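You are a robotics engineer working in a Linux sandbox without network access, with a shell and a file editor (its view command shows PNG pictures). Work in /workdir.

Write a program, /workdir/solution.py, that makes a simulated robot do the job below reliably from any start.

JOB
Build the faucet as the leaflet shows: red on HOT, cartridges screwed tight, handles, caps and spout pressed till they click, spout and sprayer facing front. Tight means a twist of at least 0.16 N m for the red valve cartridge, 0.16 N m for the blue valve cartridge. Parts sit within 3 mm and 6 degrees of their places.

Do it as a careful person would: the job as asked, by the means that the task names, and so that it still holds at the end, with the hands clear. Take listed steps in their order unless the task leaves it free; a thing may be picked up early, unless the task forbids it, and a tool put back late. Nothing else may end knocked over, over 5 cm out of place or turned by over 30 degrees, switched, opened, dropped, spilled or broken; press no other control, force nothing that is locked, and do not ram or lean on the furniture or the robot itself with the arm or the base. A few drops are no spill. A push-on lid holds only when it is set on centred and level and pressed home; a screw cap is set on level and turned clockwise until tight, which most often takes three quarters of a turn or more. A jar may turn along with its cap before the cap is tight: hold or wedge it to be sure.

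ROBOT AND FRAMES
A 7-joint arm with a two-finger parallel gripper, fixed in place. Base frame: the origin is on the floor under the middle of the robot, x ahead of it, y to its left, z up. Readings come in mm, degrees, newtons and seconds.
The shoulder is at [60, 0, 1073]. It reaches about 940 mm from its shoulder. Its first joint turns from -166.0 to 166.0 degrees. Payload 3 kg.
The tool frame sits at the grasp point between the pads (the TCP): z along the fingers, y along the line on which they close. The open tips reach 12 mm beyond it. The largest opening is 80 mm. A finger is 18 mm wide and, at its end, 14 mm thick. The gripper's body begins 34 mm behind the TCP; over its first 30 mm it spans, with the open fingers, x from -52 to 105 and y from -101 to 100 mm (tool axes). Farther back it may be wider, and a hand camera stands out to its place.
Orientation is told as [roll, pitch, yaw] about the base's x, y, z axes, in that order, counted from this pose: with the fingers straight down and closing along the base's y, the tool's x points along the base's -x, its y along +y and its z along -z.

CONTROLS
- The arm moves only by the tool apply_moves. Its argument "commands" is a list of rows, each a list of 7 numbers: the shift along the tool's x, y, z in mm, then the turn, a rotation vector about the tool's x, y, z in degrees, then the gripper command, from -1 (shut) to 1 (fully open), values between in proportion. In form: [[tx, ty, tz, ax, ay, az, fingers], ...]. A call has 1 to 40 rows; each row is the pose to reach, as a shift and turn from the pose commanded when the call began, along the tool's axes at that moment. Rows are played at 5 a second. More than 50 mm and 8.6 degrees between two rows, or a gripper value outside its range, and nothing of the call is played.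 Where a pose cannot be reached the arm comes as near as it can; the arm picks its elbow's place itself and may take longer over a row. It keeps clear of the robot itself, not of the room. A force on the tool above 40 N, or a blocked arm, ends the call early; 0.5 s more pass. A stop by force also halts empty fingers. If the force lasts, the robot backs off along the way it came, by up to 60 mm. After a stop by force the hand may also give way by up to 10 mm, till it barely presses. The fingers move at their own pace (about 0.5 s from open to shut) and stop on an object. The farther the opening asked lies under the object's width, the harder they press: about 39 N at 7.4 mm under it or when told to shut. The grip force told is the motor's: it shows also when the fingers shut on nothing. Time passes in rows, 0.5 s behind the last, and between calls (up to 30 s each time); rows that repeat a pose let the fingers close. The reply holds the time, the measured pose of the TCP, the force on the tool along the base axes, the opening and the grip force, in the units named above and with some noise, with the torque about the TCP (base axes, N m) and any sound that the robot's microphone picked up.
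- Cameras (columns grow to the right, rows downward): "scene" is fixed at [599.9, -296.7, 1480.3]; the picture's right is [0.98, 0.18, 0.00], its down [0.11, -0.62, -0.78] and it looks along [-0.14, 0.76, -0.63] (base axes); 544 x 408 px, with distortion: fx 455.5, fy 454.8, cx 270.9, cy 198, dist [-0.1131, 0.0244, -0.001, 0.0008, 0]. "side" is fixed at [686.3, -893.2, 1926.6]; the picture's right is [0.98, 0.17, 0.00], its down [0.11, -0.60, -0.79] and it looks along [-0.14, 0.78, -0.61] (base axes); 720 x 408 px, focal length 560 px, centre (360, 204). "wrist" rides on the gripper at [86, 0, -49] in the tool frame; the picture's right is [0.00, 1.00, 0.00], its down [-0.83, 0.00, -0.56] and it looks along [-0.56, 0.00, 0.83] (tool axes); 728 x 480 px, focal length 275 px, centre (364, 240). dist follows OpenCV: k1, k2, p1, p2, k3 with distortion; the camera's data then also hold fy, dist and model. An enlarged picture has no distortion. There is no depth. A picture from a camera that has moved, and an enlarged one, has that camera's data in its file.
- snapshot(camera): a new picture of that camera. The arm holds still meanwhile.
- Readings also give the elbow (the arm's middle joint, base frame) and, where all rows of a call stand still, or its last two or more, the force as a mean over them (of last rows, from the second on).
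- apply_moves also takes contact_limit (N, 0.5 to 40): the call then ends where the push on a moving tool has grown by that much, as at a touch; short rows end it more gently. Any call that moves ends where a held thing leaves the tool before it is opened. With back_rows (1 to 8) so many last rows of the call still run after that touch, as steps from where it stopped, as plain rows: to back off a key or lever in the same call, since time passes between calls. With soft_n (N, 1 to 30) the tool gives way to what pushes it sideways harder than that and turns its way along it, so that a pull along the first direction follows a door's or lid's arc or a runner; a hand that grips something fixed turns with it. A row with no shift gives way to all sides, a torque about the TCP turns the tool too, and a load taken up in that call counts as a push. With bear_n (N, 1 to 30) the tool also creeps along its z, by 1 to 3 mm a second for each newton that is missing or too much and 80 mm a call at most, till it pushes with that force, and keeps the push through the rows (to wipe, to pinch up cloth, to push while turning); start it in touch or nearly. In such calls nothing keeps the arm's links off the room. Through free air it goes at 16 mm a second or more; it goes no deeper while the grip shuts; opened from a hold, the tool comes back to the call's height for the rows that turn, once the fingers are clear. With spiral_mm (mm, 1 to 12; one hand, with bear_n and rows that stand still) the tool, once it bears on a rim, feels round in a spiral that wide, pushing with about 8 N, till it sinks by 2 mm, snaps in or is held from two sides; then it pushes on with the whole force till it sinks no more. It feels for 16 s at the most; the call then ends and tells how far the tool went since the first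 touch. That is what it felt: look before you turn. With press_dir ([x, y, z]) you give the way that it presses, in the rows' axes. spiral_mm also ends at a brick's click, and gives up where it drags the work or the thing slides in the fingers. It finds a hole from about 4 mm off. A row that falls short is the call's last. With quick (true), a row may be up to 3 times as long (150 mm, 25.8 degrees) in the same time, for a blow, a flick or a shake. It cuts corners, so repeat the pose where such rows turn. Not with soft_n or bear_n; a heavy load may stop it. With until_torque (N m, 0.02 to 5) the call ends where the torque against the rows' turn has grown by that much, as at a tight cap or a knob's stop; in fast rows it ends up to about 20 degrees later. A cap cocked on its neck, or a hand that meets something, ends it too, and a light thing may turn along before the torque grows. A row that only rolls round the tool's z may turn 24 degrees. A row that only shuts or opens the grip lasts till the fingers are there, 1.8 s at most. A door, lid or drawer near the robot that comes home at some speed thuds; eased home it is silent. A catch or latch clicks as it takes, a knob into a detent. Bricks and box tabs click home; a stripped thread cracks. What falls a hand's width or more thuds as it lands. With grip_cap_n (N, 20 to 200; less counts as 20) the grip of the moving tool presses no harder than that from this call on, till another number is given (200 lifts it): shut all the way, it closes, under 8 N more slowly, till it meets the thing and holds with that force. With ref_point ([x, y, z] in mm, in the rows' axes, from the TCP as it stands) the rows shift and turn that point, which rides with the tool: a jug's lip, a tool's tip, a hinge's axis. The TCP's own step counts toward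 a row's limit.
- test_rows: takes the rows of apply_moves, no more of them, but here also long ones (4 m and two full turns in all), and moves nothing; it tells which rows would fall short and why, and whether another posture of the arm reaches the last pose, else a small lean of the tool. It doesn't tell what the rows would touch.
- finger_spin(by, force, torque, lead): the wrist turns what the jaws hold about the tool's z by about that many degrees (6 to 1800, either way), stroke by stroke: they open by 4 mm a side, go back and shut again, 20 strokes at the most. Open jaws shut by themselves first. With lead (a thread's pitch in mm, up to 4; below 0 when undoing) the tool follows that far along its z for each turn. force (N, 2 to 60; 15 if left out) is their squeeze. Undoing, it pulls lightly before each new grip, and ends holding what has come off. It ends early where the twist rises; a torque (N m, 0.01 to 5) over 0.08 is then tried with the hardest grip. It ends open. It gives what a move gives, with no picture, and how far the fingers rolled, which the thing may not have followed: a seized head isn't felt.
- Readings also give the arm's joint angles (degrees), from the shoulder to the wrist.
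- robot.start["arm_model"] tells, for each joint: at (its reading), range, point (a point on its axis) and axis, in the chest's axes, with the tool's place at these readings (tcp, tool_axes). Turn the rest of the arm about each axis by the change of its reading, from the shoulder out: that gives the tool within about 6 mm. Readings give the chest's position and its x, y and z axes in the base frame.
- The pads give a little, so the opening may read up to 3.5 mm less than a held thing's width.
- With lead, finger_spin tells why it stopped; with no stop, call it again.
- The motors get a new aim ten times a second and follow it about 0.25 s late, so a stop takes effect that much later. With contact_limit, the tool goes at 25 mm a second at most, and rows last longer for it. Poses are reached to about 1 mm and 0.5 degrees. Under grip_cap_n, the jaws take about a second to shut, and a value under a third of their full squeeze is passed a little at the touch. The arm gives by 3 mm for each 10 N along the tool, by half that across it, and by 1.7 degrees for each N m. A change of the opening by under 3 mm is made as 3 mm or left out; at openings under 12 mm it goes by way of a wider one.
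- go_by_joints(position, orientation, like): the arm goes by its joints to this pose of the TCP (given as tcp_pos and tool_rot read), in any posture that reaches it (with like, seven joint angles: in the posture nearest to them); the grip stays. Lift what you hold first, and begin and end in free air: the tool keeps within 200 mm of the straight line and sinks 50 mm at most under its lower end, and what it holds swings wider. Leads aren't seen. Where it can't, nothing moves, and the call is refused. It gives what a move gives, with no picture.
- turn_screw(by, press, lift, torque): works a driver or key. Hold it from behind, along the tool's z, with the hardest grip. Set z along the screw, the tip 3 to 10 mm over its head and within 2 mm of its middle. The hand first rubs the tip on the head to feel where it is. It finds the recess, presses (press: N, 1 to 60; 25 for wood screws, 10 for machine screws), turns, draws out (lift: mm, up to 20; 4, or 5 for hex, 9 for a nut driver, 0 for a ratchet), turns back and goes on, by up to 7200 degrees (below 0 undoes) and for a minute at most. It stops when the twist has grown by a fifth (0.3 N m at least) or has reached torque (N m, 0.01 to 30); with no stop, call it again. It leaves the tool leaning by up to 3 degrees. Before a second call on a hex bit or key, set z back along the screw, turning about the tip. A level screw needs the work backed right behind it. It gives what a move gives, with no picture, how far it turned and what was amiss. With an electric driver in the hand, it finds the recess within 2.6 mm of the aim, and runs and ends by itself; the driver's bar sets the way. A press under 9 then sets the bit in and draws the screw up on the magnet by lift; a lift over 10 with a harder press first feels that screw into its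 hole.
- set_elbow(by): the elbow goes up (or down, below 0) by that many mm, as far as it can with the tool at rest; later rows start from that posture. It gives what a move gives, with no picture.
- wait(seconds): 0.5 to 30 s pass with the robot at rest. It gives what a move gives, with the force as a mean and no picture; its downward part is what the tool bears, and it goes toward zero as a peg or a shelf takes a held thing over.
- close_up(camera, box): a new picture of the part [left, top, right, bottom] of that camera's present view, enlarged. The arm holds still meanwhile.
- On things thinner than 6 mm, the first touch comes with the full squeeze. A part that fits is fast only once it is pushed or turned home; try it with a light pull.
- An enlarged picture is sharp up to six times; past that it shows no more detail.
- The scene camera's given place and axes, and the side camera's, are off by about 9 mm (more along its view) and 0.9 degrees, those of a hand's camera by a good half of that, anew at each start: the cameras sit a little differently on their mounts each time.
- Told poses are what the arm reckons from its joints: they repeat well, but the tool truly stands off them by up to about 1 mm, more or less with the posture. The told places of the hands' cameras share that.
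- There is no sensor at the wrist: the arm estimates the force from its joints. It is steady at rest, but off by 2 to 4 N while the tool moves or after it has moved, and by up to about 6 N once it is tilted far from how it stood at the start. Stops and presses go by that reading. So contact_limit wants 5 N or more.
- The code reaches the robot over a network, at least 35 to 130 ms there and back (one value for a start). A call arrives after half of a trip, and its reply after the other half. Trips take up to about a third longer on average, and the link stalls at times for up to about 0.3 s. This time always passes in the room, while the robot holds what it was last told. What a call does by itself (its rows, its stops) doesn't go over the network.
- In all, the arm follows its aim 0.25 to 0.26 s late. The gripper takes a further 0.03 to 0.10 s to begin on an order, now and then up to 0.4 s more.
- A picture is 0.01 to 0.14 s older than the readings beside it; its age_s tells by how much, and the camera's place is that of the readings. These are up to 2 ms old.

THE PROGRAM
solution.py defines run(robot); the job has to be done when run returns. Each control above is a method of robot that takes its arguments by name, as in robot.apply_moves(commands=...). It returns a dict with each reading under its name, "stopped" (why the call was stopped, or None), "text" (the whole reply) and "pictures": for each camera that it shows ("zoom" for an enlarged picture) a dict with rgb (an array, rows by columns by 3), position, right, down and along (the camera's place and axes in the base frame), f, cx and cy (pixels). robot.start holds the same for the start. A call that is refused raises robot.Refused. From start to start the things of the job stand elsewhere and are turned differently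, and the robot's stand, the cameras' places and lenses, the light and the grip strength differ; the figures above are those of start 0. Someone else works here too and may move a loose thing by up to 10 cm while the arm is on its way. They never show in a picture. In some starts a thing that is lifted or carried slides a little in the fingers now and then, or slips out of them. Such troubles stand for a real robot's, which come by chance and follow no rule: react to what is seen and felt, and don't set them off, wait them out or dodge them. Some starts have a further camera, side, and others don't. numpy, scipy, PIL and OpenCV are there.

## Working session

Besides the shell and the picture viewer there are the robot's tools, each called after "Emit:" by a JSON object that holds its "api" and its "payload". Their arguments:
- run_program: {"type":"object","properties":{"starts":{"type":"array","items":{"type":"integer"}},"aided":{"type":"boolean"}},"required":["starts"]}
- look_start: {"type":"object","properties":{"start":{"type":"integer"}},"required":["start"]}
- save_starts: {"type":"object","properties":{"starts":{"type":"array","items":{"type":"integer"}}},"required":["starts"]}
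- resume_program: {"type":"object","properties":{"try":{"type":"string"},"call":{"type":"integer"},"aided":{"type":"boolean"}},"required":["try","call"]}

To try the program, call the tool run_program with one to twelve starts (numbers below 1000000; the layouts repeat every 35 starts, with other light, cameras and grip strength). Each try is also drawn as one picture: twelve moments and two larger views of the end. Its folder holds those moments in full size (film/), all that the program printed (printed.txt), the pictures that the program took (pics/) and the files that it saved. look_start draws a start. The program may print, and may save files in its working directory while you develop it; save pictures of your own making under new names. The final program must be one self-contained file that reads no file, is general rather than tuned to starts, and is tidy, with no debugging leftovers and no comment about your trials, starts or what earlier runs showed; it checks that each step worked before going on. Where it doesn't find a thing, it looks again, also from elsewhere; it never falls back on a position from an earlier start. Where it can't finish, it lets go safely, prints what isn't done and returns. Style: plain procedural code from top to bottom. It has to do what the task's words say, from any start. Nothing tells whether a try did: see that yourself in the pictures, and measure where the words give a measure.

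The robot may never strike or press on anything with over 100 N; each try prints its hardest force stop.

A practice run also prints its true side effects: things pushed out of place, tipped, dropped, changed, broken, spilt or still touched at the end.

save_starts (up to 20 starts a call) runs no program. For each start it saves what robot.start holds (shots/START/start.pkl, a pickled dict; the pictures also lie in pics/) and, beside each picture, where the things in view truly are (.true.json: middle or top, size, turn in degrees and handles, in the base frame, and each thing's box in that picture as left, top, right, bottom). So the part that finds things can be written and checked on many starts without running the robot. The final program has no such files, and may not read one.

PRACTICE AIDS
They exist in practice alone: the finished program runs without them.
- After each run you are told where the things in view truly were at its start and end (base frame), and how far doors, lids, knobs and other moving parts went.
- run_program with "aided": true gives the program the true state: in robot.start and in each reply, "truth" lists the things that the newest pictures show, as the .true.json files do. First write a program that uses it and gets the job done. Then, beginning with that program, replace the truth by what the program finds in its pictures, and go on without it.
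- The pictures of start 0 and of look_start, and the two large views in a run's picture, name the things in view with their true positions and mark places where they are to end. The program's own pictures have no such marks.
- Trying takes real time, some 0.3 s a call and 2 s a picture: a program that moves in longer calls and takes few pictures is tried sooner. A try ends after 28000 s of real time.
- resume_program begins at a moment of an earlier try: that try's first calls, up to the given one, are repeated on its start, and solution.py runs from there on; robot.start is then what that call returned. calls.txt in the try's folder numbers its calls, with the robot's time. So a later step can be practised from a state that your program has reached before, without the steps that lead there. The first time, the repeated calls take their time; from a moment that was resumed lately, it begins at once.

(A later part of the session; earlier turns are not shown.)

```bash
cd /workdir; cat src/c_plan.py src/z_dev.py; cat dev/build.py
```

```text
# ---------------------------------------------------------------- room and reach

SHOULDER = np.array([60., 0., 1073.])
TOOL_DOWN = np.diag([-1., 1., -1.])
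GAP = 6
APPROACH = 45
SWING_RISE = 6
REAR = 192

# The kit board's stands: x, y, radius, height.
STANDS = [(-240, 80, 13, 14), (240, 80, 13, 14), (-350, 120, 20, 34), (340, 100, 15, 20)]

# Balls (x, y, z, radius) round the palm, the camera and the wrist, in the tool's frame.
PALM = np.array([(x, y, -34, 4) for x in (-21, 0, 21) for y in np.linspace(-100, 100, 11)]
                + [(0, y, -72, 36) for y in np.linspace(-72, 72, 5)] + [(-36, y, -60, 23) for y in (-25, 0, 25)]
                + [(92, 0, -63, 23), (70, 0, -78, 19), (45, 0, -88, 19)] + [(0, 0, z, 51) for z in (-135, -170, -210, -250)])

# Balls (back from the wrist, to its right, radius) round the forearm.
FOREARM = np.array([(0, 0, 58), (0, 80, 58), (70, 85, 46), (135, 65, 49), (200, 20, 62), (270, 0, 62)])


def bearing_of(point):
    return np.degrees(np.arctan2(point[1], point[0] - SHOULDER[0]))


def radius_of(point):
    return np.hypot(point[0] - SHOULDER[0], point[1])


def at_bearing(bearing, radius, height):
    return SHOULDER * [1, 1, 0] + yawed(bearing) @ [radius, 0, height]


def pointing(yaw, tilt=0):
    """The fingers down with the camera looking towards yaw; a tilt below 0 lifts its view."""
    return yawed(yaw) @ TOOL_DOWN @ turn([0, tilt, 0])


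def backed(pose, by):
    return shifted(pose, -by * pose[1][:, 2])


def hand_balls(opening):
    finger = [(x, y, z, 0) for x in (-9, 9) for y, z in ((0, 12), (14, 12), (0, 0), (14, 0), (0, -15), (18, -15), (26, -26))]
    finger = np.array(finger + [(0, 7, z, 7) for z in (5, -6, -17)]) + [0, opening / 2, 0, 0]
    return np.vstack([finger, finger * [1, -1, 1, 1], PALM])


def block(pose, middle, half, radius=0):
    """An obstacle: a box whose upright edges are grown by a radius, so also a cylinder."""
    return np.r_[point_of(pose, middle), pose[1].ravel(), half, radius]


def blocks_of(shape, pose):
    blocks = []
    for piece in shape:
        for bottom, top, radius in piece['drums']:
            blocks.append(block(chain(pose, (piece['at'], piece['axes'].T)), (0, 0, (top + bottom) / 2),
                                (0, 0, (top - bottom) / 2), radius))
    return blocks


def body_blocks(shape, body):
    return [block(body, (0, 0, 11.2), (175, 55, 11.2)), block(body, (POST, 0, 29), (100, 0, 7.3), 31)] + blocks_of(shape, body)


def board_blocks(board, rear):
    """The board with its stands, the table under it, the leaflet that leans behind rear and the wall on the left."""
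    leaflet = chain(board, (np.array([0, rear, -12]), turn([-25, 0, 0])))
    return ([block(board, (0, 0, -6), (420, 165, 6)), block(board, (0, 150, -62), (900, 370, 50)),
             block(leaflet, (15, 20, 150), (435, 20, 150)), block(board, (-650, 0, 300), (100, 900, 600))]
            + [block(board, (x, y, height / 2), (0, 0, height / 2), radius) for x, y, radius, height in STANDS])


def gaps(points, blocks):
    """How far each point is from the nearest block, below 0 inside one; exact up to 60 mm."""
    flat, nearest = points.reshape(-1, 3), np.full(points.size // 3, 125.)
    for each in blocks:
        near = np.flatnonzero(((flat - each[:3]) ** 2).sum(1) < (np.linalg.norm(each[12:15]) + each[15] + 125) ** 2)
        x, y, z = (abs((flat[near] - each[:3]) @ each[3:12].reshape(3, 3)) - each[12:15]).T
        side = np.hypot(np.maximum(x, 0), np.maximum(y, 0)) + np.minimum(np.maximum(x, y), 0) - each[15]
        gap = np.hypot(np.maximum(side, 0), np.maximum(z, 0)) + np.minimum(np.maximum(side, z), 0)
        nearest[near] = np.minimum(nearest[near], gap)
    return nearest.reshape(points.shape[:-1])


def postures(places, rots):
    """How the arm stands at tool poses: points on its forearm, its stretch, and its last three joints' angles."""
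    along = rots[:, :, 2]
    flange = places - 207 * along
    forearm = unit(flange - SHOULDER) - 0.6 * UP
    for _ in range(3):
        out = unit(forearm - along * (forearm * along).sum(1, keepdims=True))
        wrist = flange - 88 * out
        span = np.linalg.norm(wrist - SHOULDER, axis=1, keepdims=True)
        ahead = unit(wrist - SHOULDER)
        above = unit(UP - ahead * ahead[:, 2:])
        bend = np.arccos(np.clip((392.8 ** 2 + span ** 2 - 326.6 ** 2) / (2 * 392.8 * span), -1, 1))
        forearm = ahead * np.cos(bend + 0.211) - above * np.sin(bend + 0.211)
    upward = ahead * np.sin(bend + 0.211) + above * np.cos(bend + 0.211)
    links = wrist[:, None] - FOREARM[:, :1] * forearm[:, None] + FOREARM[:, 1:2] * np.cross(along, out)[:, None]
    twist = np.degrees(np.arctan2((along * np.cross(ahead, above)).sum(1), -(along * upward).sum(1)))
    pitch = np.degrees(np.arccos(np.clip((along * forearm).sum(1), -1, 1)))
    roll = np.degrees(np.arctan2((out * rots[:, :, 1]).sum(1), -(out * rots[:, :, 0]).sum(1)))
    return links, span[:, 0], twist, pitch, (roll + 225) % 360 - 225


def strain(places, rots, balls, blocks):
    """How awkward each tool pose is for the arm and the room round it; infinite where it can't be taken."""
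    links, span, twist, pitch, roll = postures(places, rots)
    cost = np.maximum(span - 690, 0) * 0.6 + np.maximum(25 - pitch, 0) + np.maximum(abs(roll + 45) - 135, 0) * 0.4
    able = (span < 714) & (span > 240) & (abs(twist) < 115) & (pitch > 10) & (pitch < 150) & (abs(roll + 45) < 156)
    cost[~able] = np.inf
    points = places[able, None] + balls[:, :3] @ rots[able].transpose(0, 2, 1)
    room = np.c_[gaps(points, blocks) - balls[:, 3], gaps(links[able], blocks) - FOREARM[:, 2]]
    tight = np.maximum(1 - room / (14 + np.r_[balls[:, 3], FOREARM[:, 2]] ** 0.5 * 4), 0) ** 2
    least = room.min(1, initial=99)
    cost[able] += np.where(least < 0, np.inf, 2 * tight.sum(1) + 20 * tight.max(1, initial=0) + 150 * np.maximum(1.5 - least, 0))
    return cost


def strain_of(poses, balls, blocks):
    return strain(np.array([pose[0] for pose in poses]), np.array([pose[1] for pose in poses]), balls, blocks)


# ---------------------------------------------------------------- choosing grasps

def round_grasps(height, ways):
    """Rows of tool poses all round a part's axis. A way is a lean, a skew about the fingers and how far aside and back."""
    rows = []
    for lean, skew, aside, back in ways:
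        rots = [pointing(spin, lean) @ yawed(skew) for spin in range(0, 360, 15)]
        cost = abs(back - 3) * (1.5 + 2 * abs(np.sin(np.radians(lean)))) + 3 * abs(aside)
        rows.append(([(height * UP + rot @ [aside, 0, -back], rot) for rot in rots], cost))
    return rows


def spout_grasps():
    spots = [(arc_point(angle), turn([angle, 0, 0]), abs(angle - 60) * 0.15) for angle in np.arange(7.5, 175, 15)]
    spots += [(height * UP, np.eye(3), 15) for height in (100, 130)]
    leans = np.r_[-142.5:-30:7.5, 37.5:150:7.5]
    ways = list(product(range(0, 360, 30), leans, [1])) + list(product((0, 180), leans, [4.5]))
    return [([backed((place, tube @ pointing(spin, lean)), back)], cost + abs(abs(lean) - 90) / 10 + abs(spin % 180 - 90) * 0.3 + back)
            for place, tube, cost in spots for spin, lean, back in ways]


def sprayer_grasps():
    ways = list(product([95], (90, 270), range(-60, 61, 5), [3]))
    ways += product((50, 65, 80), range(0, 360, 15), np.r_[-120:-30:7.5, 37.5:121:7.5], (1, 5))
    return [([backed((height * UP, pointing(spin, lean)), back)], 0 if height == 95 else 10 + back)
            for height, spin, lean, back in ways]


def make_grip(kind, width, rows, exact):
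    """Tool poses in a part's frame that close on one width, in rows that hold it alike, with a cost for each row."""
    places, rots = (np.array([[pose[i] for pose in row] for row, _ in rows]) for i in (0, 1))
    balls = hand_balls(width + 2 * GAP)
    points = places[:, :1] + balls[:, :3] @ rots[:, 0].transpose(0, 2, 1)
    free = (gaps(points, blocks_of(kind['shape'], (np.zeros(3), np.eye(3)))) - balls[:, 3]).min(1) > 1.5
    own = np.array([cost for _, cost in rows]) + (0 if exact else 40)
    return dict(width=width, exact=exact, places=places[free], rots=rots[free], own=own[free])


def round_grips(kind):
    width, length = kind['width'], kind['skin'][:, 2].max()
    square = [(lean, 0, 0, back) for lean, back in product(np.arange(-180, 180, 7.5), (0.5, 3, 5.5, 8, 10.5))
              if back * abs(np.sin(np.radians(lean))) < 6.5]
    grips = [make_grip(kind, width, round_grasps(kind['middle'][2], square), True)]
    for skew in (0, 30, 60, 90):
        ways = product((-120, -105, -90, -75, -60, 60, 75, 90, 105, 120), {skew, -skew}, (-4, 0, 4), (width / 5, width / 5 + 3))
        height = length / 2 if skew else kind['middle'][2]
        grips.append(make_grip(kind, yawed(skew)[0] @ [width, -length, 0], round_grasps(height, ways), False))
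    if 'stem' in kind:
        grips.append(make_grip(kind, kind['stem'][1], round_grasps(kind['stem'][0], square[::2]), False))
    return grips


def grips_of(kind):
    """The exact grip with which a kind of part is fitted, and after it the rough ones that serve only to move it."""
    if 'grips' not in kind and kind['round']:
        kind['grips'] = round_grips(kind)
    elif 'grips' not in kind:
        kind['grips'] = [make_grip(kind, kind['width'], spout_grasps() if kind is SPOUT else sprayer_grasps(), True)]
    return kind['grips']


def roofed(places, rots, balls, blocks):
    """At which tool poses something overhangs the hand, so that it can't rise straight up."""
    posts = [block((each[:3], np.eye(3)), (0, 0, -60), (0, 0, 60), each[15]) for each in blocks
             if not each[12:14].any() and each[2] > places[:, 2].min(initial=np.inf)]
    return (gaps(places[:, None] + balls[:, :3] @ rots.transpose(0, 2, 1), posts) < balls[:, 3] + 1).any(1)


def stop_costs(width, places, rots, rise, blocks):
    """The cost of tool poses at which a part is taken or left, with the ways back along the tool and up."""
    lean = np.degrees(np.arccos(np.clip(-rots[:, 2, 2], -1, 1)))
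    cost = 0.25 * lean + 0.004 * lean ** 2 + 10 * np.maximum(lean - 74, 0) + 0.02 * abs(postures(places, rots)[4])
    cost[lean > 88] = np.inf
    balls = hand_balls(width + 2 * GAP)
    for back, up, weight in ((0, 0, 1), (APPROACH, 0, 0.3), (0, rise, 0.3), (APPROACH / 2, 0, 0.01), (0, rise / 2, 0.01)):
        left = np.isfinite(cost)
        stops = places[left] - back * rots[left, :, 2] + up * UP, rots[left]
        cost[left] += weight * strain(*stops, balls, blocks) + (80 * roofed(*stops, balls, blocks) if weight == 0.3 else 0)
    return cost


def grasp_costs(grip, pose, rise, blocks):
    places, rots = point_of(pose, grip['places']).reshape(-1, 3), (pose[1] @ grip['rots']).reshape(-1, 3, 3)
    return stop_costs(grip['width'], places, rots, rise, blocks).reshape(grip['places'].shape[:2])


def take_costs(grip, thing, blocks):
    return grasp_costs(grip, thing['pose'], thing['rise'], blocks) + grip['own'][:, None]


def site_costs(grip, site, blocks):
    return grasp_costs(grip, site['pose'], site['hover'], blocks).min(1)


def grasp_of(grip, row, column):
    return dict(width=grip['width'], exact=grip['exact'], pose=(grip['places'][row, column], grip['rots'][row, column]))


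def home_site(kind, body, x, yaw=0):
    """Where a part goes on the body: its pose once it has slid down, and the rises over that to meet and to aim."""
    return dict(pose=chain(body, (np.array([x, 0, kind['rest']]), yawed(yaw))), x=x, final=yaw == 0, cost=0,
                entry=kind['entry'] - kind['rest'], hover=kind['hover'] - kind['rest'])


def board_sites(kind, board, blocks, stances):
    """Free spots on the board where a part may rest in one of the stances."""
    spots = point_of(board, [(x, y, 0) for x in range(-360, 361, 20) for y in range(-100, 121, 20)])
    merit = np.minimum(gaps(spots + 20 * UP, blocks[2:]), 100) - 0.1 * abs(np.array([radius_of(spot) for spot in spots]) - 560)
    sites = []
    for _ in range(3):
        spot = spots[merit.argmax()]
        merit[np.linalg.norm(spots - spot, axis=1) < 130] = -999
        for rot, height in stances:
            pose = spot + height * UP - rot @ kind['middle'] * [1, 1, 0], rot
            points = point_of(pose, kind['skin'])
            if gaps(points, blocks[2:]).min() > 15 and (abs(point_of(inverse(board), points))[:, :2] < [420, 165]).all():
                sites.append(dict(pose=pose, x=None, final=False, cost=40 * (rot[2, 2] < 0.5), hover=30))
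    return sites


def plan_move(thing, sites, blocks, whim, then=()):
    """The cheapest way to take a thing to one of the sites: its cost, the grasp and the site.

    whim is the size of random costs that make a second go differ from the first.
    then lists the sites of which one is to be reached by the next move.
    """
    grips = grips_of(thing['kind'])
    takes = [take_costs(grip, thing, blocks) for grip in (grips if then else grips[:1])]
    takes = [take + whim * np.random.random((len(take), 1)) + whim * np.random.random(take.shape[1]) for take in takes]
    later = np.min([site_costs(grips[0], site, blocks) + site['cost'] for site in then], 0) + grips[0]['own'] if then else 0
    best = dict(cost=np.inf)
    for site in sites if any(np.isfinite(take.min()) for take in takes) else []:
        onward = min((site_costs(grips[0], site, blocks) + later).min(), 400) + 30 if then else 0
        for grip, take in zip(grips, takes):
            costs = take.min(1) + site['cost'] + onward
            open_rows = costs < best['cost']
            costs[open_rows] += site_costs(dict(grip, places=grip['places'][open_rows], rots=grip['rots'][open_rows]), site, blocks)
            if costs.min() < best['cost']:
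                best = dict(cost=costs.min(), grasp=grasp_of(grip, costs.argmin(), take[costs.argmin()].argmin()), site=site)
    return best


def swung(pose, pivot, angle):
    return pivot + yawed(angle) @ (pose[0] - pivot), yawed(angle) @ pose[1]


def plan_swing(thing, blocks, outcome):
    """The cheapest way to swing a tall part round in its stand; outcome gives the cost that follows from its new pose."""
    kind = thing['kind']
    grip = grips_of(kind)[0]
    pivot = point_of(thing['pose'], kind['stand'] / 2 * UP)
    best = dict(cost=np.inf)
    for way in (30, -30):
        costs = 0
        for angle in range(0, 7 * way, way):
            pose = swung(thing['pose'], pivot, angle)
            costs = np.maximum(costs, take_costs(grip, dict(pose=pose, rise=SWING_RISE), blocks)[:, 0])
            if not np.isfinite(costs.min()) or gaps(point_of(pose, kind['skin']), blocks[2:4]).min() < 8:
                break
            cost = costs.min() + abs(angle) / 10 + outcome(pose) if angle else np.inf
            if cost < best['cost']:
                best = dict(cost=cost, grasp=grasp_of(grip, costs.argmin(), 0), pivot=pivot, angle=angle)
    return best


# ---------------------------------------------------------------- choosing ways

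def coordinates(pose, roll):
    """A tool pose as position, yaw and lean, with the yaw wound as the wrist's roll has it."""
    lean = swing(-UP, pose[1][:, 2])
    yaw = turn_of(lean.T @ pose[1] @ TOOL_DOWN)[2]
    near = bearing_of(pose[0]) - roll
    return np.r_[pose[0], (yaw - near + 180) % 360 - 180 + near, turn_of(lean)]


def through(stations, step):
    """Tool poses along straight lines through stations, given as coordinates."""
    poses = []
    for a, b in zip(stations, stations[1:]):
        count = int(np.ceil(max(np.linalg.norm((b - a)[:3]) / step, (abs(b - a)[3] + np.linalg.norm((b - a)[4:])) / 7.5)))
        poses += [(q[:3], turn(q[4:]) @ pointing(q[3])) for q in np.linspace(a, b, count + 1)[1:]]
    return poses


def way_out(station, balls, blocks):
    """A station beside the given one, or that itself, from which the hand can rise freely."""
    def hardship(side):
        top = np.r_[at_bearing(bearing_of(side), min(radius_of(side), 680), side[2] + 210), side[3:]]
        return strain_of(through([station, side, np.r_[side[:2], side[2] + 60, side[3:]], top], 12), balls, blocks).max()

    steps = [np.r_[yawed(angle) @ [length, 0, 15], 0, 0, 0, 0] for length in (35, 70, 110) for angle in range(0, 360, 45)]
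    return min([station] + [station + step for step in steps], key=hardship)


def best_way(ends, inner, balls, blocks, loaded):
    """The stations of a clear way between the ends that rises from the inner stations, low and short where that can be.

    With a load, ways that lead high or towards the table's edge cost more, since the load might fall.
    """
    far = max(radius_of(q) for q in inner)
    radii = [far] + [radius for radius in (720, 680, 610, 540, 495, 450) if radius < far]
    ways = [(0.05 * rise + 0.02 * (far - radius) + loaded * (rise ** 2 + (far - radius) ** 2) / 1500, rise, radius)
            for rise in (0, 35, 80, 140, 210, 290) for radius in radii]
    best = np.inf, None
    for detour, rise, radius in sorted(ways):
        if detour < best[0]:
            height = max(inner[0][2], inner[1][2]) + rise
            raised = [np.r_[q[:2], height, q[3:]] for q in inner]
            drawn = [np.r_[at_bearing(bearing_of(q), min(radius_of(q), radius), height), q[3:]] for q in inner]
            for middle in ([raised[0], *drawn, raised[1]], drawn):
                stations = [ends[0], inner[0], *middle, inner[1], ends[1]]
                poses = through(stations, 18)
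                cost = strain_of(poses[1:] + poses[-1:], balls, blocks) if poses else np.zeros(1)
                best = min(best, (cost.max() + 0.1 * cost.sum() + detour, stations), key=lambda each: each[0])
    return best[1]


def plan_route(start, roll, goal, balls, blocks, loaded):
    """Tool poses from start to goal that keep clear of the blocks."""
    ends = [coordinates(start, roll), coordinates(goal, postures(goal[0][None], goal[1][None])[4][0])]
    stations = (best_way(ends, ends, balls, blocks, loaded)
                or best_way(ends, [way_out(end, balls, blocks) for end in ends], balls, blocks, loaded))
    if not stations:
        raise Trouble('there is no clear way for the hand')
    return through(stations, 32)
import time as _time, pickle as _pickle, traceback as _tb
_LOG = open('log.txt', 'w'); _N = [0]; _T0 = _time.process_time()
def log(*a):
    print(*a, file=_LOG); _LOG.flush()
def log_call(job, control, arguments):
    r = job['reading']
    ex = [l for l in r['text'].split('\n') if l.split(':')[0] not in ('clock','tcp_pos','tool_rot','contact_force','torque','grip_width','finger_force','elbow','chest position','chest axes','joint angles','mean force',"joints allow a turn about the tool's z of", 'stopped')]
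    m = postures(job['tool'][0][None], job['tool'][1][None])
    log('      .', control[:5], len(arguments.get('commands', [])), {k: v for k, v in arguments.items() if k not in ('commands', 'press_dir')} or '', 't', r['clock'], r['tcp_pos'], 'F', r['contact_force'], 'w', r['grip_width'],
        'j', np.round(r['joint angles']).astype(int), np.round([m[2][0], m[3][0], m[4][0]]).astype(int), r['stopped'] or '', ex or '')
def log_view(tag, shape, pose, views):
    ims = []
    for v in views:
        im = np.clip(v['rgb'] * 1.15, 0, 255).astype(np.uint8); im[v['clear'] == 0] //= np.array([1, 2, 1], np.uint8)
        pts, px, nr, mm, t = outline(shape, pose, v)
        if len(pts) >= 8:
            sh, tr = find_edges(v, px, nr, t, 1.5 / np.median(mm)); ok = (abs(sh * mm) < np.hypot(.5, .6 * mm)) & (tr > .5)
            for u, g in zip(px, ok): cv2.circle(im, tuple(np.round((u - .5) * 8).astype(int)), 16, (0, 255, 0) if g else (255, 0, 255), -1, cv2.LINE_AA, 3)
        ims.append(cv2.resize(im, (486, 320), interpolation=cv2.INTER_AREA))
    _N[0] += 1; name = 'v%03d_%s.jpg' % (_N[0], tag)
    cv2.imwrite(name, np.hstack(ims)[..., ::-1]); return name
def log_fit(job, tag, thing, views, score, *more):
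    name = log_view(tag, thing['kind']['shape'], thing['pose'], views)
    log('  ', name, thing['kind']['name'], 'score %.2f' % score, 'foot', thing['pose'][0].round(1), 'tilt %.1f' % angle_between(thing['pose'][1][:, 2], UP), *more)
def log_things(job):
    log('body', job['body'][0].round(1), turn_of(job['body'][1]).round(1), 'board', job['board'][0].round(), turn_of(job['board'][1]).round(1))
    for t in job['things']: log('  thing', t['kind']['name'], middle_of(t).round(), 'tilt %.0f' % angle_between(t['pose'][1][:, 2], UP), '%.2f' % t['score'])
def log_plan(thing, plan):
    g, site = plan['grasp']['pose'], plan['site']
    log('   PLAN', thing['kind']['name'], 'cost %.0f' % plan['cost'], 'grip', g[0].round(1), 'w%d' % plan['grasp']['width'], 'lean %.0f' % angle_between((thing['pose'][1] @ g[1])[:, 2], -UP), 'final' if site['final'] else 'stage %s %s' % (site['pose'][0].round(), turn_of(site['pose'][1]).round()))
_run = run
def run(robot):
    try:
        _run(robot)
    except Exception:
        log(_tb.format_exc()); raise
    log('END cpu', round(_time.process_time() - _T0))
_plan_step = plan_step
def plan_step(job, thing, x, whim):
    _pickle.dump(dict(body=job['body'], board=job['board'], rear=job['rear'], built=len(job['built']), x=x, index=[t is thing for t in job['things']].index(True),
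                      things=[dict(t, kind=t['kind']['name']) for t in job['things']]), open('state%03d.pkl' % _N[0], 'wb'))
    return _plan_step(job, thing, x, whim)
import glob,sys
final='--final' in sys.argv
out=[]
for f in sorted(glob.glob('/workdir/src/[a-%s]_*.py'%('y' if final else 'z'))):
    L=open(f).read().rstrip('\n').split('\n')
    out.append('\n'.join(l for l in L if not (final and l.endswith('# dev'))))
s='\n\n\n'.join(out)+'\n'
for a in sys.argv[1:]:
    if a!='--final': s+='\n'+a+'\n'
open('/workdir/solution.py','w').write(s); compile(s,'solution.py','exec'); print(len(s.split('\n')),'lines')
```

```bash
cd /workdir; python3 dev/build.py; grep -c inject solution.py
```

```text
1765 lines
0
```

Emit:
{"api": "run_program", "payload": {"starts": [35,36,37,38,39,40,42,43,44,45,46,66]}}

```text
start 35: the program ran to its end; ended at 776 s after 386 calls; force stops 0; side effects: none; picture: runs/028_start35/film.png
truly, at the start (base frame, mm): faucet body middle [549.0, 473.0, 792.0], turned -46.0 degrees; valve cover middle [240.0, 472.0, 764.0], turned 133.0 degrees; valve cover middle [477.0, 382.0, 770.0], turned -149.0 degrees; spout collar middle [243.0, 610.0, 761.0], turned 36.0 degrees; side sprayer middle [822.0, 264.0, 808.0], turned -46.0 degrees; red valve cartridge middle [412.0, 674.0, 778.0], turned -46.0 degrees; red ringed handle middle [303.0, 549.0, 771.0], turned -46.0 degrees; red index cap middle [383.0, 455.0, 759.0], turned 20.0 degrees; blue valve cartridge middle [744.0, 327.0, 778.0], turned -46.0 degrees; blue ringed handle middle [614.0, 224.0, 771.0], turned -46.0 degrees; blue index cap middle [554.0, 258.0, 759.0], turned -126.0 degrees; gooseneck spout middle [320.0, 739.0, 860.0], turned -46.0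 degrees; gray kit board middle [520.0, 445.0, 763.0], turned -46.0 degrees
truly, at the end (base frame, mm): faucet body middle [548.0, 472.0, 792.0], turned -46.0 degrees; valve cover middle [593.0, 426.0, 806.0], turned 82.0 degrees; valve cover middle [455.0, 570.0, 806.0], turned -124.0 degrees; spout collar middle [524.0, 498.0, 797.0], turned 61.0 degrees; side sprayer middle [640.0, 366.0, 830.0], turned -46.0 degrees; red valve cartridge middle [455.0, 570.0, 815.0], turned -96.0 degrees; red ringed handle middle [455.0, 570.0, 844.0], turned -56.0 degrees; red index cap middle [455.0, 570.0, 863.0], turned 21.0 degrees; blue valve cartridge middle [593.0, 426.0, 815.0], turned -7.0 degrees; blue ringed handle middle [593.0, 426.0, 844.0], turned -31.0 degrees; blue index cap middle [593.0, 426.0, 863.0], turned -116.0 degrees; gooseneck spout middle [483.0, 458.0, 916.0], turned -46.0 degrees; gray kit board middle [520.0, 445.0, 763.0], turned -46.0 degrees

start 36: the program ran to its end; ended at 806 s after 403 calls; force stops 0; side effects: none; picture: runs/028_start36/film.png
truly, at the start (base frame, mm): faucet body middle [453.0, -356.0, 792.0], turned -137.0 degrees; valve cover middle [356.0, -201.0, 770.0], turned 132.0 degrees; valve cover middle [109.0, -451.0, 770.0], turned 11.0 degrees; spout collar middle [648.0, -314.0, 761.0], turned -156.0 degrees; side sprayer middle [240.0, -626.0, 808.0], turned -137.0 degrees; red valve cartridge middle [631.0, -222.0, 767.0], turned -166.0 degrees; red ringed handle middle [532.0, -111.0, 771.0], turned -137.0 degrees; red index cap middle [455.0, -183.0, 759.0], turned -137.0 degrees; blue valve cartridge middle [305.0, -549.0, 778.0], turned -137.0 degrees; blue ringed handle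 middle [203.0, -418.0, 771.0], turned -137.0 degrees; blue index cap middle [274.0, -370.0, 759.0], turned -13.0 degrees; gooseneck spout middle [722.0, -130.0, 860.0], turned -137.0 degrees
truly, at the end (base frame, mm): faucet body middle [453.0, -356.0, 792.0], turned -137.0 degrees; valve cover middle [552.0, -263.0, 806.0], turned 138.0 degrees; valve cover middle [405.0, -400.0, 806.0], turned 41.0 degrees; spout collar middle [478.0, -332.0, 797.0], turned -76.0 degrees; side sprayer middle [345.0, -445.0, 830.0], turned -138.0 degrees; red valve cartridge middle [551.0, -264.0, 815.0], turned 71.0 degrees; red ringed handle middle [551.0, -264.0, 844.0], turned -152.0 degrees; red index cap middle [551.0, -264.0, 863.0], turned -143.0 degrees; blue valve cartridge middle [405.0, -400.0, 815.0], turned -91.0 degrees; blue ringed handle middle [405.0, -400.0, 844.0], turned -117.0 degrees; blue index cap middle [405.0, -400.0, 863.0], turned -18.0 degrees; gooseneck spout middle [439.0, -291.0, 916.0], turned -137.0 degrees; gray kit board middle [426.0, -327.0, 763.0], turned -137.0 degrees; faucet leaflet middle [586.0, -639.0, 873.0], turned -130.0 degrees

start 37: the program ran to its end; ended at 880 s after 480 calls; force stops 0; side effects: none; picture: runs/028_start37/film.png
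truly, at the start (base frame, mm): faucet body middle [394.0, 472.0, 792.0], turned -46.0 degrees; valve cover middle [298.0, 769.0, 765.0], turned 6.0 degrees; valve cover middle [490.0, 513.0, 770.0], turned 155.0 degrees; spout collar middle [414.0, 622.0, 761.0], turned -9.0 degrees; side sprayer middle [669.0, 265.0, 808.0], turned -46.0 degrees; red valve cartridge middle [255.0, 671.0, 778.0], turned -46.0 degrees; red ringed handle middle [148.0, 545.0, 771.0], turned -46.0 degrees; red index cap middle [199.0, 496.0, 759.0], turned -41.0 degrees; blue valve cartridge middle [591.0, 328.0, 778.0], turned -46.0 degrees; blue ringed handle middle [462.0, 223.0, 771.0], turned -46.0 degrees; blue index cap middle [389.0, 298.0, 759.0], turned -46.0 degrees; gooseneck spout middle [163.0, 736.0, 860.0], turned -46.0 degrees; gray kit board middle [366.0, 444.0, 763.0], turned -46.0 degrees
truly, at the end (base frame, mm): faucet body middle [394.0, 471.0, 792.0], turned -46.0 degrees; valve cover middle [439.0, 426.0, 806.0], turned 19.0 degrees; valve cover middle [300.0, 568.0, 806.0], turned -170.0 degrees; spout collar middle [369.0, 496.0, 797.0], turned 26.0 degrees; side sprayer middle [486.0, 366.0, 830.0], turned -46.0 degrees; red valve cartridge middle [300.0, 568.0, 815.0], turned -85.0 degrees; red ringed handle middle [300.0, 568.0, 844.0], turned -59.0 degrees; red index cap middle [300.0, 568.0, 863.0], turned -48.0 degrees; blue valve cartridge middle [440.0, 425.0, 815.0], turned 0.0 degrees; blue ringed handle middle [440.0, 425.0, 844.0], turned -26.0 degrees; blue index cap middle [440.0, 425.0, 863.0], turned -40.0 degrees; gooseneck spout middle [329.0, 457.0, 916.0], turned -46.0 degrees; gray kit board middle [366.0, 444.0, 763.0], turned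 -46.0 degrees

start 38: the program ran to its end; ended at 821 s after 438 calls; force stops 0; side effects: none; picture: runs/028_start38/film.png
truly, at the start (base frame, mm): faucet body middle [446.0, 626.0, 792.0], turned -44.0 degrees; valve cover middle [58.0, 728.0, 770.0], turned -67.0 degrees; valve cover middle [461.0, 231.0, 770.0], turned -83.0 degrees; spout collar middle [106.0, 537.0, 759.0], turned 84.0 degrees; side sprayer middle [689.0, 361.0, 808.0], turned -42.0 degrees; red valve cartridge middle [252.0, 743.0, 778.0], turned -42.0 degrees; red ringed handle middle [152.0, 611.0, 771.0], turned -42.0 degrees; red index cap middle [177.0, 565.0, 759.0], turned -63.0 degrees; blue valve cartridge middle [607.0, 419.0, 778.0], turned -42.0 degrees; blue ringed handle middle [484.0, 307.0, 771.0], turned -42.0 degrees; blue index cap middle [407.0, 378.0, 759.0], turned -42.0 degrees; gooseneck spout middle [157.0, 802.0, 860.0], turned -43.0 degrees
truly, at the end (base frame, mm): faucet body middle [446.0, 626.0, 792.0], turned -44.0 degrees; valve cover middle [349.0, 720.0, 806.0], turned -13.0 degrees; valve cover middle [493.0, 581.0, 806.0], turned 46.0 degrees; spout collar middle [421.0, 649.0, 797.0], turned -40.0 degrees; side sprayer middle [542.0, 524.0, 830.0], turned -43.0 degrees; red valve cartridge middle [348.0, 719.0, 815.0], turned -95.0 degrees; red ringed handle middle [348.0, 719.0, 844.0], turned -122.0 degrees; red index cap middle [348.0, 719.0, 863.0], turned -73.0 degrees; blue valve cartridge middle [493.0, 581.0, 815.0], turned 17.0 degrees; blue ringed handle middle [493.0, 581.0, 844.0], turned -28.0 degrees; blue index cap middle [493.0, 581.0, 863.0], turned -36.0 degrees; gooseneck spout middle [381.0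, 610.0, 916.0], turned -44.0 degrees; gray kit board middle [376.0, 522.0, 763.0], turned -42.0 degrees

start 39: the program ran to its end; ended at 880 s after 449 calls; force stops 0; side effects: none; picture: runs/028_start39/film.png
truly, at the start (base frame, mm): faucet body middle [670.0, 60.0, 792.0], turned -90.0 degrees; valve cover middle [553.0, 388.0, 770.0], turned -176.0 degrees; valve cover middle [770.0, -46.0, 770.0], turned 65.0 degrees; spout collar middle [530.0, 22.0, 761.0], turned 93.0 degrees; side sprayer middle [721.0, -280.0, 808.0], turned -90.0 degrees; red valve cartridge middle [711.0, 300.0, 778.0], turned -90.0 degrees; red ringed handle middle [543.0, 305.0, 771.0], turned 81.0 degrees; red index cap middle [531.0, 199.0, 759.0], turned 65.0 degrees; blue valve cartridge middle [709.0, -180.0, 778.0], turned -90.0 degrees; blue ringed handle middle [544.0, -164.0, 771.0], turned -90.0 degrees; blue index cap middle [545.0, -59.0, 759.0], turned -90.0 degrees; gooseneck spout middle [691.0, 411.0, 860.0], turned -91.0 degrees; gray kit board middle [630.0, 60.0, 763.0], turned -90.0 degrees
truly, at the end (base frame, mm): faucet body middle [670.0, 60.0, 792.0], turned -90.0 degrees; valve cover middle [671.0, 194.0, 806.0], turned -151.0 degrees; valve cover middle [670.0, -5.0, 806.0], turned 55.0 degrees; spout collar middle [670.0, 95.0, 797.0], turned 48.0 degrees; side sprayer middle [661.0, -80.0, 830.0], turned -90.0 degrees; red valve cartridge middle [670.0, 195.0, 815.0], turned -145.0 degrees; red ringed handle middle [670.0, 195.0, 844.0], turned 66.0 degrees; red index cap middle [670.0, 195.0, 863.0], turned 61.0 degrees; blue valve cartridge middle [669.0, -5.0, 815.0], turned -30.0 degrees; blue ringed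 handle middle [669.0, -5.0, 844.0], turned -70.0 degrees; blue index cap middle [669.0, -5.0, 863.0], turned -84.0 degrees; gooseneck spout middle [613.0, 94.0, 916.0], turned -89.0 degrees; gray kit board middle [631.0, 60.0, 763.0], turned -90.0 degrees

start 40: the program ran to its end; ended at 858 s after 412 calls; force stops 0; side effects: none; picture: runs/028_start40/film.png
truly, at the start (base frame, mm): faucet body middle [575.0, 48.0, 792.0], turned -90.0 degrees; valve cover middle [597.0, 462.0, 770.0], turned -161.0 degrees; valve cover middle [413.0, -264.0, 770.0], turned 132.0 degrees; spout collar middle [382.0, 248.0, 761.0], turned -60.0 degrees; side sprayer middle [629.0, -292.0, 808.0], turned -90.0 degrees; red valve cartridge middle [614.0, 288.0, 778.0], turned -90.0 degrees; red ringed handle middle [449.0, 272.0, 771.0], turned -90.0 degrees; red index cap middle [448.0, 198.0, 759.0], turned 106.0 degrees; blue valve cartridge middle [616.0, -192.0, 778.0], turned -90.0 degrees; blue ringed handle middle [451.0, -178.0, 771.0], turned -90.0 degrees; blue index cap middle [451.0, -73.0, 759.0], turned -90.0 degrees; gooseneck spout middle [592.0, 398.0, 860.0], turned -90.0 degrees
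truly, at the end (base frame, mm): faucet body middle [574.0, 48.0, 792.0], turned -90.0 degrees; valve cover middle [574.0, 183.0, 806.0], turned -84.0 degrees; valve cover middle [574.0, -17.0, 806.0], turned 148.0 degrees; spout collar middle [573.0, 82.0, 797.0], turned -65.0 degrees; side sprayer middle [567.0, -92.0, 830.0], turned -90.0 degrees; red valve cartridge middle [573.0, 183.0, 815.0], turned -129.0 degrees; red ringed handle middle [573.0, 183.0, 844.0], turned -105.0 degrees; red index cap middle [573.0, 183.0, 863.0], turned 101.0 degrees; blue valve cartridge middle [574.0, -17.0, 815.0], turned -150.0 degrees; blue ringed handle middle [574.0, -17.0, 844.0], turned -69.0 degrees; blue index cap middle [574.0, -17.0, 863.0], turned -80.0 degrees; gooseneck spout middle [517.0, 82.0, 916.0], turned -89.0 degrees; gray kit board middle [535.0, 48.0, 763.0], turned -90.0 degrees; faucet leaflet middle [860.0, 46.0, 873.0], turned -99.0 degrees

start 42: the program ran to its end; ended at 1508 s after 714 calls; force stops 0; side effects: none; picture: runs/028_start42/film.png
truly, at the start (base frame, mm): faucet body middle [521.0, 623.0, 792.0], turned 131.0 degrees; valve cover middle [254.0, 493.0, 770.0], turned -94.0 degrees; valve cover middle [343.0, 377.0, 765.0], turned -105.0 degrees; spout collar middle [427.0, 348.0, 761.0], turned 8.0 degrees; side sprayer middle [747.0, 372.0, 808.0], turned -43.0 degrees; red valve cartridge middle [317.0, 762.0, 778.0], turned -43.0 degrees; red ringed handle middle [214.0, 632.0, 771.0], turned -43.0 degrees; red index cap middle [291.0, 559.0, 759.0], turned -43.0 degrees; blue valve cartridge middle [654.0, 460.0, 766.0], turned 139.0 degrees; blue ringed handle middle [538.0, 337.0, 771.0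], turned 30.0 degrees; blue index cap middle [481.0, 385.0, 759.0], turned 166.0 degrees; gooseneck spout middle [222.0, 823.0, 860.0], turned -44.0 degrees; gray kit board middle [436.0, 539.0, 763.0], turned -43.0 degrees
truly, at the end (base frame, mm): faucet body middle [520.0, 622.0, 792.0], turned 131.0 degrees; valve cover middle [478.0, 672.0, 806.0], turned 21.0 degrees; valve cover middle [609.0, 519.0, 806.0], turned 124.0 degrees; spout collar middle [544.0, 595.0, 797.0], turned 46.0 degrees; side sprayer middle [435.0, 733.0, 830.0], turned 131.0 degrees; red valve cartridge middle [609.0, 520.0, 815.0], turned -90.0 degrees; red ringed handle middle [609.0, 520.0, 844.0], turned -79.0 degrees; red index cap middle [609.0, 520.0, 863.0], turned -72.0 degrees; blue valve cartridge middle [478.0, 671.0, 815.0], turned 112.0 degrees; blue ringed handle middle [478.0, 671.0, 844.0], turned -20.0 degrees; blue index cap middle [478.0, 671.0, 863.0], turned -60.0 degrees; gooseneck spout middle [586.0, 633.0, 916.0], turned 131.0 degrees; gray kit board middle [437.0, 539.0, 763.0], turned -43.0 degrees

start 43: the program ran to its end; ended at 1095 s after 498 calls; force stops 0; side effects: none; picture: runs/028_start43/film.png
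truly, at the start (base frame, mm): faucet body middle [719.0, -91.0, 792.0], turned -88.0 degrees; valve cover middle [720.0, 380.0, 766.0], turned 166.0 degrees; valve cover middle [630.0, -380.0, 770.0], turned -114.0 degrees; spout collar middle [503.0, -160.0, 761.0], turned 175.0 degrees; side sprayer middle [734.0, -394.0, 808.0], turned -91.0 degrees; red valve cartridge middle [729.0, 186.0, 778.0], turned -91.0 degrees; red ringed handle middle [564.0, 173.0, 771.0], turned -91.0 degrees; red index cap middle [573.0, 110.0, 759.0], turned -141.0 degrees; blue valve cartridge middle [743.0, -321.0, 765.0], turned -89.0 degrees; blue ringed handle middle [559.0, -277.0, 771.0], turned -91.0 degrees; blue index cap middle [563.0, -188.0, 759.0], turned -55.0 degrees; gooseneck spout middle [709.0, 297.0, 860.0], turned -91.0 degrees
truly, at the end (base frame, mm): faucet body middle [719.0, -91.0, 792.0], turned -88.0 degrees; valve cover middle [713.0, 44.0, 806.0], turned -39.0 degrees; valve cover middle [722.0, -156.0, 806.0], turned -134.0 degrees; spout collar middle [717.0, -56.0, 797.0], turned -180.0 degrees; side sprayer middle [717.0, -231.0, 830.0], turned -88.0 degrees; red valve cartridge middle [713.0, 43.0, 815.0], turned 171.0 degrees; red ringed handle middle [713.0, 43.0, 844.0], turned -120.0 degrees; red index cap middle [713.0, 43.0, 863.0], turned -151.0 degrees; blue valve cartridge middle [721.0, -156.0, 815.0], turned -163.0 degrees; blue ringed handle middle [721.0, -156.0, 844.0], turned -75.0 degrees; blue index cap middle [721.0, -156.0, 863.0], turned -44.0 degrees; gooseneck spout middle [660.0, -59.0, 916.0], turned -88.0 degrees; gray kit board middle [646.0, -53.0, 763.0], turned -91.0 degrees

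start 44: the program ran to its end; ended at 884 s after 434 calls; force stops 0; side effects: none; picture: runs/028_start44/film.png
truly, at the start (base frame, mm): faucet body middle [614.0, -439.0, 792.0], turned 33.0 degrees; valve cover middle [721.0, -93.0, 770.0], turned -165.0 degrees; valve cover middle [338.0, -433.0, 770.0], turned -103.0 degrees; spout collar middle [360.0, -603.0, 761.0], turned -171.0 degrees; side sprayer middle [424.0, -700.0, 808.0], turned -133.0 degrees; red valve cartridge middle [807.0, -265.0, 778.0], turned -133.0 degrees; red ringed handle middle [676.0, -164.0, 771.0], turned -133.0 degrees; red index cap middle [634.0, -224.0, 759.0], turned 85.0 degrees; blue valve cartridge middle [483.0, -618.0, 778.0], turned -133.0 degrees; blue ringed handle middle [371.0, -496.0, 771.0], turned -133.0 degrees; blue index cap middle [442.0, -418.0, 759.0], turned -133.0 degrees; gooseneck spout middle [867.0, -169.0, 860.0], turned -133.0 degrees
truly, at the end (base frame, mm): faucet body middle [614.0, -438.0, 792.0], turned 33.0 degrees; valve cover middle [669.0, -403.0, 806.0], turned 172.0 degrees; valve cover middle [501.0, -512.0, 806.0], turned -77.0 degrees; spout collar middle [584.0, -457.0, 797.0], turned -117.0 degrees; side sprayer middle [735.0, -369.0, 830.0], turned 33.0 degrees; red valve cartridge middle [501.0, -512.0, 815.0], turned 168.0 degrees; red ringed handle middle [501.0, -512.0, 844.0], turned 165.0 degrees; red index cap middle [501.0, -512.0, 863.0], turned 60.0 degrees; blue valve cartridge middle [668.0, -403.0, 815.0], turned -98.0 degrees; blue ringed handle middle [668.0, -403.0, 844.0], turned -108.0 degrees; blue index cap middle [668.0, -403.0, 863.0], turned -116.0 degrees; gooseneck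 spout middle [615.0, -505.0, 916.0], turned 33.0 degrees; gray kit board middle [586.0, -387.0, 763.0], turned -133.0 degrees

start 45: the program ran to its end; ended at 1018 s after 516 calls; force stops 0; side effects: none; picture: runs/028_start45/film.png
truly, at the start (base frame, mm): faucet body middle [550.0, 568.0, 792.0], turned 136.0 degrees; valve cover middle [333.0, 707.0, 770.0], turned 118.0 degrees; valve cover middle [785.0, 283.0, 770.0], turned 91.0 degrees; spout collar middle [466.0, 330.0, 756.0], turned -62.0 degrees; side sprayer middle [786.0, 383.0, 808.0], turned 98.0 degrees; red valve cartridge middle [370.0, 779.0, 778.0], turned -44.0 degrees; red ringed handle middle [261.0, 628.0, 771.0], turned -6.0 degrees; red index cap middle [343.0, 577.0, 759.0], turned -44.0 degrees; blue valve cartridge middle [717.0, 447.0, 778.0], turned -44.0 degrees; blue ringed handle middle [592.0, 339.0, 771.0], turned -44.0 degrees; blue index cap middle [516.0, 411.0, 759.0], turned -44.0 degrees; gooseneck spout middle [276.0, 841.0, 860.0], turned -44.0 degrees
truly, at the end (base frame, mm): faucet body middle [549.0, 567.0, 792.0], turned 137.0 degrees; valve cover middle [502.0, 612.0, 806.0], turned 88.0 degrees; valve cover middle [646.0, 475.0, 806.0], turned 134.0 degrees; spout collar middle [574.0, 543.0, 797.0], turned -41.0 degrees; side sprayer middle [453.0, 669.0, 830.0], turned 137.0 degrees; red valve cartridge middle [647.0, 474.0, 815.0], turned -54.0 degrees; red ringed handle middle [647.0, 474.0, 844.0], turned -41.0 degrees; red index cap middle [647.0, 474.0, 863.0], turned -68.0 degrees; blue valve cartridge middle [502.0, 612.0, 815.0], turned 67.0 degrees; blue ringed handle middle [502.0, 612.0, 844.0], turned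 -24.0 degrees; blue index cap middle [502.0, 612.0, 863.0], turned -32.0 degrees; gooseneck spout middle [613.0, 585.0, 916.0], turned 137.0 degrees; gray kit board middle [488.0, 556.0, 763.0], turned -44.0 degrees

start 46: the program ran to its end; ended at 857 s after 433 calls; force stops 0; side effects: none; picture: runs/028_start46/film.png
truly, at the start (base frame, mm): faucet body middle [672.0, 51.0, 792.0], turned -89.0 degrees; valve cover middle [479.0, 176.0, 770.0], turned -37.0 degrees; valve cover middle [803.0, -217.0, 770.0], turned 173.0 degrees; spout collar middle [479.0, 27.0, 761.0], turned 94.0 degrees; side sprayer middle [733.0, -288.0, 808.0], turned -89.0 degrees; red valve cartridge middle [687.0, 297.0, 767.0], turned 157.0 degrees; red ringed handle middle [555.0, 272.0, 771.0], turned -155.0 degrees; red index cap middle [559.0, 169.0, 759.0], turned -143.0 degrees; blue valve cartridge middle [718.0, -188.0, 778.0], turned -89.0 degrees; blue ringed handle middle [553.0, -177.0, 771.0], turned -89.0 degrees; blue index cap middle [550.0, -72.0, 759.0], turned -89.0 degrees; gooseneck spout middle [683.0, 401.0, 860.0], turned -89.0 degrees
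truly, at the end (base frame, mm): faucet body middle [672.0, 51.0, 792.0], turned -89.0 degrees; valve cover middle [669.0, 186.0, 806.0], turned -37.0 degrees; valve cover middle [673.0, -14.0, 806.0], turned 159.0 degrees; spout collar middle [671.0, 86.0, 797.0], turned 116.0 degrees; side sprayer middle [667.0, -90.0, 830.0], turned -89.0 degrees; red valve cartridge middle [668.0, 185.0, 815.0], turned 63.0 degrees; red ringed handle middle [668.0, 185.0, 844.0], turned -165.0 degrees; blue valve cartridge middle [673.0, -14.0, 815.0], turned -44.0 degrees; blue ringed handle middle [673.0, -14.0, 844.0], turned -69.0 degrees; blue index cap middle [673.0, -14.0, 863.0], turned -83.0 degrees; gooseneck spout middle [614.0, 84.0, 916.0], turned -89.0 degrees; gray kit board middle [632.0, 50.0, 763.0], turned -89.0 degrees

start 66: the program ran to its end; ended at 771 s after 388 calls; force stops 0; side effects: none; picture: runs/028_start66/film.png
truly, at the start (base frame, mm): faucet body middle [413.0, 470.0, 792.0], turned -47.0 degrees; valve cover middle [121.0, 752.0, 770.0], turned 30.0 degrees; valve cover middle [692.0, 159.0, 770.0], turned 147.0 degrees; spout collar middle [567.0, 265.0, 761.0], turned 159.0 degrees; side sprayer middle [683.0, 257.0, 808.0], turned -47.0 degrees; red valve cartridge middle [278.0, 673.0, 778.0], turned -47.0 degrees; red ringed handle middle [176.0, 531.0, 771.0], turned 165.0 degrees; red index cap middle [240.0, 473.0, 759.0], turned -47.0 degrees; blue valve cartridge middle [606.0, 322.0, 778.0], turned -47.0 degrees; blue ringed handle middle [475.0, 197.0, 771.0], turned 58.0 degrees; blue index cap middle [404.0, 297.0, 759.0], turned -47.0 degrees; gooseneck spout middle [188.0, 740.0, 860.0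], turned -47.0 degrees
truly, at the end (base frame, mm): faucet body middle [413.0, 470.0, 792.0], turned -47.0 degrees; valve cover middle [320.0, 569.0, 806.0], turned 30.0 degrees; valve cover middle [457.0, 422.0, 806.0], turned -98.0 degrees; spout collar middle [389.0, 495.0, 797.0], turned -105.0 degrees; side sprayer middle [503.0, 362.0, 830.0], turned -47.0 degrees; red valve cartridge middle [321.0, 569.0, 815.0], turned -97.0 degrees; red ringed handle middle [321.0, 569.0, 844.0], turned 155.0 degrees; red index cap middle [321.0, 569.0, 863.0], turned -37.0 degrees; blue valve cartridge middle [457.0, 422.0, 815.0], turned -1.0 degrees; blue ringed handle middle [457.0, 422.0, 844.0], turned 78.0 degrees; blue index cap middle [457.0, 422.0, 863.0], turned -42.0 degrees; gooseneck spout middle [347.0, 457.0, 916.0], turned -47.0 degrees; gray kit board middle [384.0, 443.0, 763.0], turned -47.0 degrees
```

```bash
cd /workdir; python3 dev/s.py 28 | cut -c1-500; cat runs/028_start*/printed.txt; ls runs/028_start46 runs/028_start46/film | head -40
```

```text
028_start35 t 776.3 END cpu 45 
  [valve cover 65 L187] v030_inspect 0.69 t21
028_start36 t 806.3 END cpu 58 
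  [red cartridge -135 L41] v001_inspect 0.88 t84 | plan red cartridge c222 lean2 stage | v005_inspect 0.82 t90 | sunk 7.5/9.5
028_start37 t 880.2 END cpu 53 
  [valve cover 65 L203] v030_inspect 0.79 t23 | BLOCKED | !! the hand was stopped: stopped in row 5: the arm was blocked (forear | SURVEY | v032_inspect 0.79 t23 | !! the valve cover can't be put down as it is held | SURVEY
  [spout -35 L557] hold 4.1/1.8 | hold 3.6/1.1
028_start38 t 820.6 END cpu 48 
  [valve cover 65 L191] v031_confirm 0.01 t0 | !! the valve cover is no longer where it was seen | SURVEY | v040_seated 0.39 t0
  [spout collar -35 L455] v077_inspect 0.77 t30 | plan spout collar c68 lean37 final | sunk 28.3/43.5
028_start39 t 879.8 END cpu 47 
  [red handle -135 L230] sunk 9.4/15.6
  [red cap -135 L323] v058_confirm 0.00 t0 | !! the red cap is no longer where it was seen | SURVEY
  [spout -35 L473] hold 4.1/1.1 | sunk 24.0/24.4 | sunk 24.3/24.4 | sunk 22.8/24.4 | hold 6.3/1.7 | sunk 24.2/24.4
028_start40 t 857.7 END cpu 83 
  [valve cover -135 L140] room inf 55.08903081177097 | SWING spout 120 55
  [red handle -135 L254] sunk 13.0/15.6
  [sprayer 140 L515] sunk 24.2/25.7 | sunk 22.9/25.7
028_start42 t 1508.0 END cpu 200 
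  [blue cartridge 65 L92] v011_inspect 0.21 t14 | SURVEY | v012_inspect 0.74 t90 | plan blue cartridge c218 lean0 stage | v016_inspect 0.83 t90 | plan blue cartridge c79 lean30 final
  [valve cover -135 L186] v026_inspect 0.62 t22 | v027_confirm 0.38 t22 | hold 29.8/45.8 | hold 29.5/53.4 | v033_hold 0.27 t53 | hold 4.3/2.7 | v035_hold 0.22 t2 | sunk 31.0/31.3 | sunk 17.5/31.3 | borne to 17.5 | borne to 17.4 | borne to 17.4 | v037_hold 0.39 t1 | sunk 17.0/31.3 | borne to 17.0 | borne to 16.9 | borne to 16.9 | v039_hold 0.41 t0 | sunk 17.6/31.3 | borne to 17.3 | borne to 17.3 | borne to 17.3 | hold 28.3/46.7 | SURVEY | hold 25.6/35.3 | hold 22.5/27.4 | v046_hold 0.38 t27 | sun
  [blue handle 65 L565] sunk 13.5/15.6
  [red cap -135 L617] hold 8.8/0.4 | v096_hold 0.29 t0 | v098_hold 0.38 t0 | sunk 9.0/5.5 | sunk 6.9/5.5 | v100_hold 0.35 t0 | sunk 6.8/5.5
  [spout collar -35 L728] v112_confirm 0.17 t0 | !! the spout collar is no longer where it was seen | SURVEY | v113_inspect 0.59 t134 | plan spout collar c349 lean39 stage | v114_confirm 0.20 t45 | !! the spout collar is no longer where it was seen | SURVEY | sunk 11.3/43.5
  [spout -35 L831] plan spout c74 lean18 stage | hold 7.3/2.2 | hold 6.3/2.6
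  [sprayer 140 L915] SWING sprayer 90 64 | sunk 23.0/25.7
028_start43 t 1095.2 END cpu 153 
  [blue cartridge 65 L91] v011_inspect 0.80 t90 | plan blue cartridge c257 lean0 stage | v014_inspect 0.88 t90 | plan blue cartridge c197 lean7 stage | v018_inspect 0.77 t90 | plan blue cartridge c79 lean45 final | sunk 7.4/9.5
  [valve cover -135 L193] v028_inspect 0.51 t24 | room inf 62.9515148658148 | SWING spout 90 63 | hold 5.9/1.3 | v033_inspect 0.62 t23 | v034_confirm 0.02 t23 | !! the valve cover is no longer where it was seen | SURVEY | room inf 94.71125785671035 | SWING spout 30 95
  [blue cap 65 L489] sunk 4.0/5.5
  [spout -35 L573] hold 9.1/3.0
028_start44 t 884.5 END cpu 70 
  [red handle -135 L226] !! the red handle slipped out of the fingers | SURVEY
  [red cap -135 L357] sunk 4.7/5.5
  [blue cap 65 L408] v076_hold 0.41 t0
  [spout -35 L490] hold 10.4/3.3 | hold 7.3/2.1 | sunk 24.8/24.4
028_start45 t 1018.4 END cpu 80 
  [valve cover -135 L152] v023_confirm 0.01 t0 | !! the valve cover is no longer where it was seen | SURVEY | v032_seated 0.40 t0
  [spout collar -35 L448] v078_inspect 0.76 t23 | hold 6.0/0.1 | !! the spout collar can't be put down as it is held | SURVEY
  [spout -35 L549] plan spout c69 lean25 stage | hold 3.6/1.7 | sunk 21.7/24.4 | sunk 21.8/24.4
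028_start46 t 856.7 END cpu 66 
  [red cartridge -135 L40] v001_inspect 0.82 t83 | plan red cartridge c237 lean7 stage | v004_inspect 0.10 t96 | SURVEY | v005_inspect 0.76 t90 | plan red cartridge c95 lean30 final
028_start66 t 771.0 END cpu 46 
  [valve cover -135 L149] plan valve cover c98 lean53 final | v022_confirm 0.39 t1 | v023_confirm 0.30 t0
runs/028_start46:
calls.txt
film
film.png
log.txt
pics
printed.txt
solution.py
state001.pkl
state005.pkl
state015.pkl
state025.pkl
state034.pkl
state043.pkl
state052.pkl
state061.pkl
state070.pkl
state079.pkl
state088.pkl
state097.pkl
v001_inspect.jpg
v002_confirm.jpg
v003_confirm.jpg
v004_inspect.jpg
v005_inspect.jpg
v006_confirm.jpg
v007_confirm.jpg
v008_hold.jpg
v009_site.jpg
v010_hold.jpg
v011_site.jpg
v012_hold.jpg
v013_seated.jpg
v014_seated.jpg
v015_inspect.jpg
v016_confirm.jpg
v017_confirm.jpg
v018_hold.jpg
v019_site.jpg
v020_hold.jpg
```

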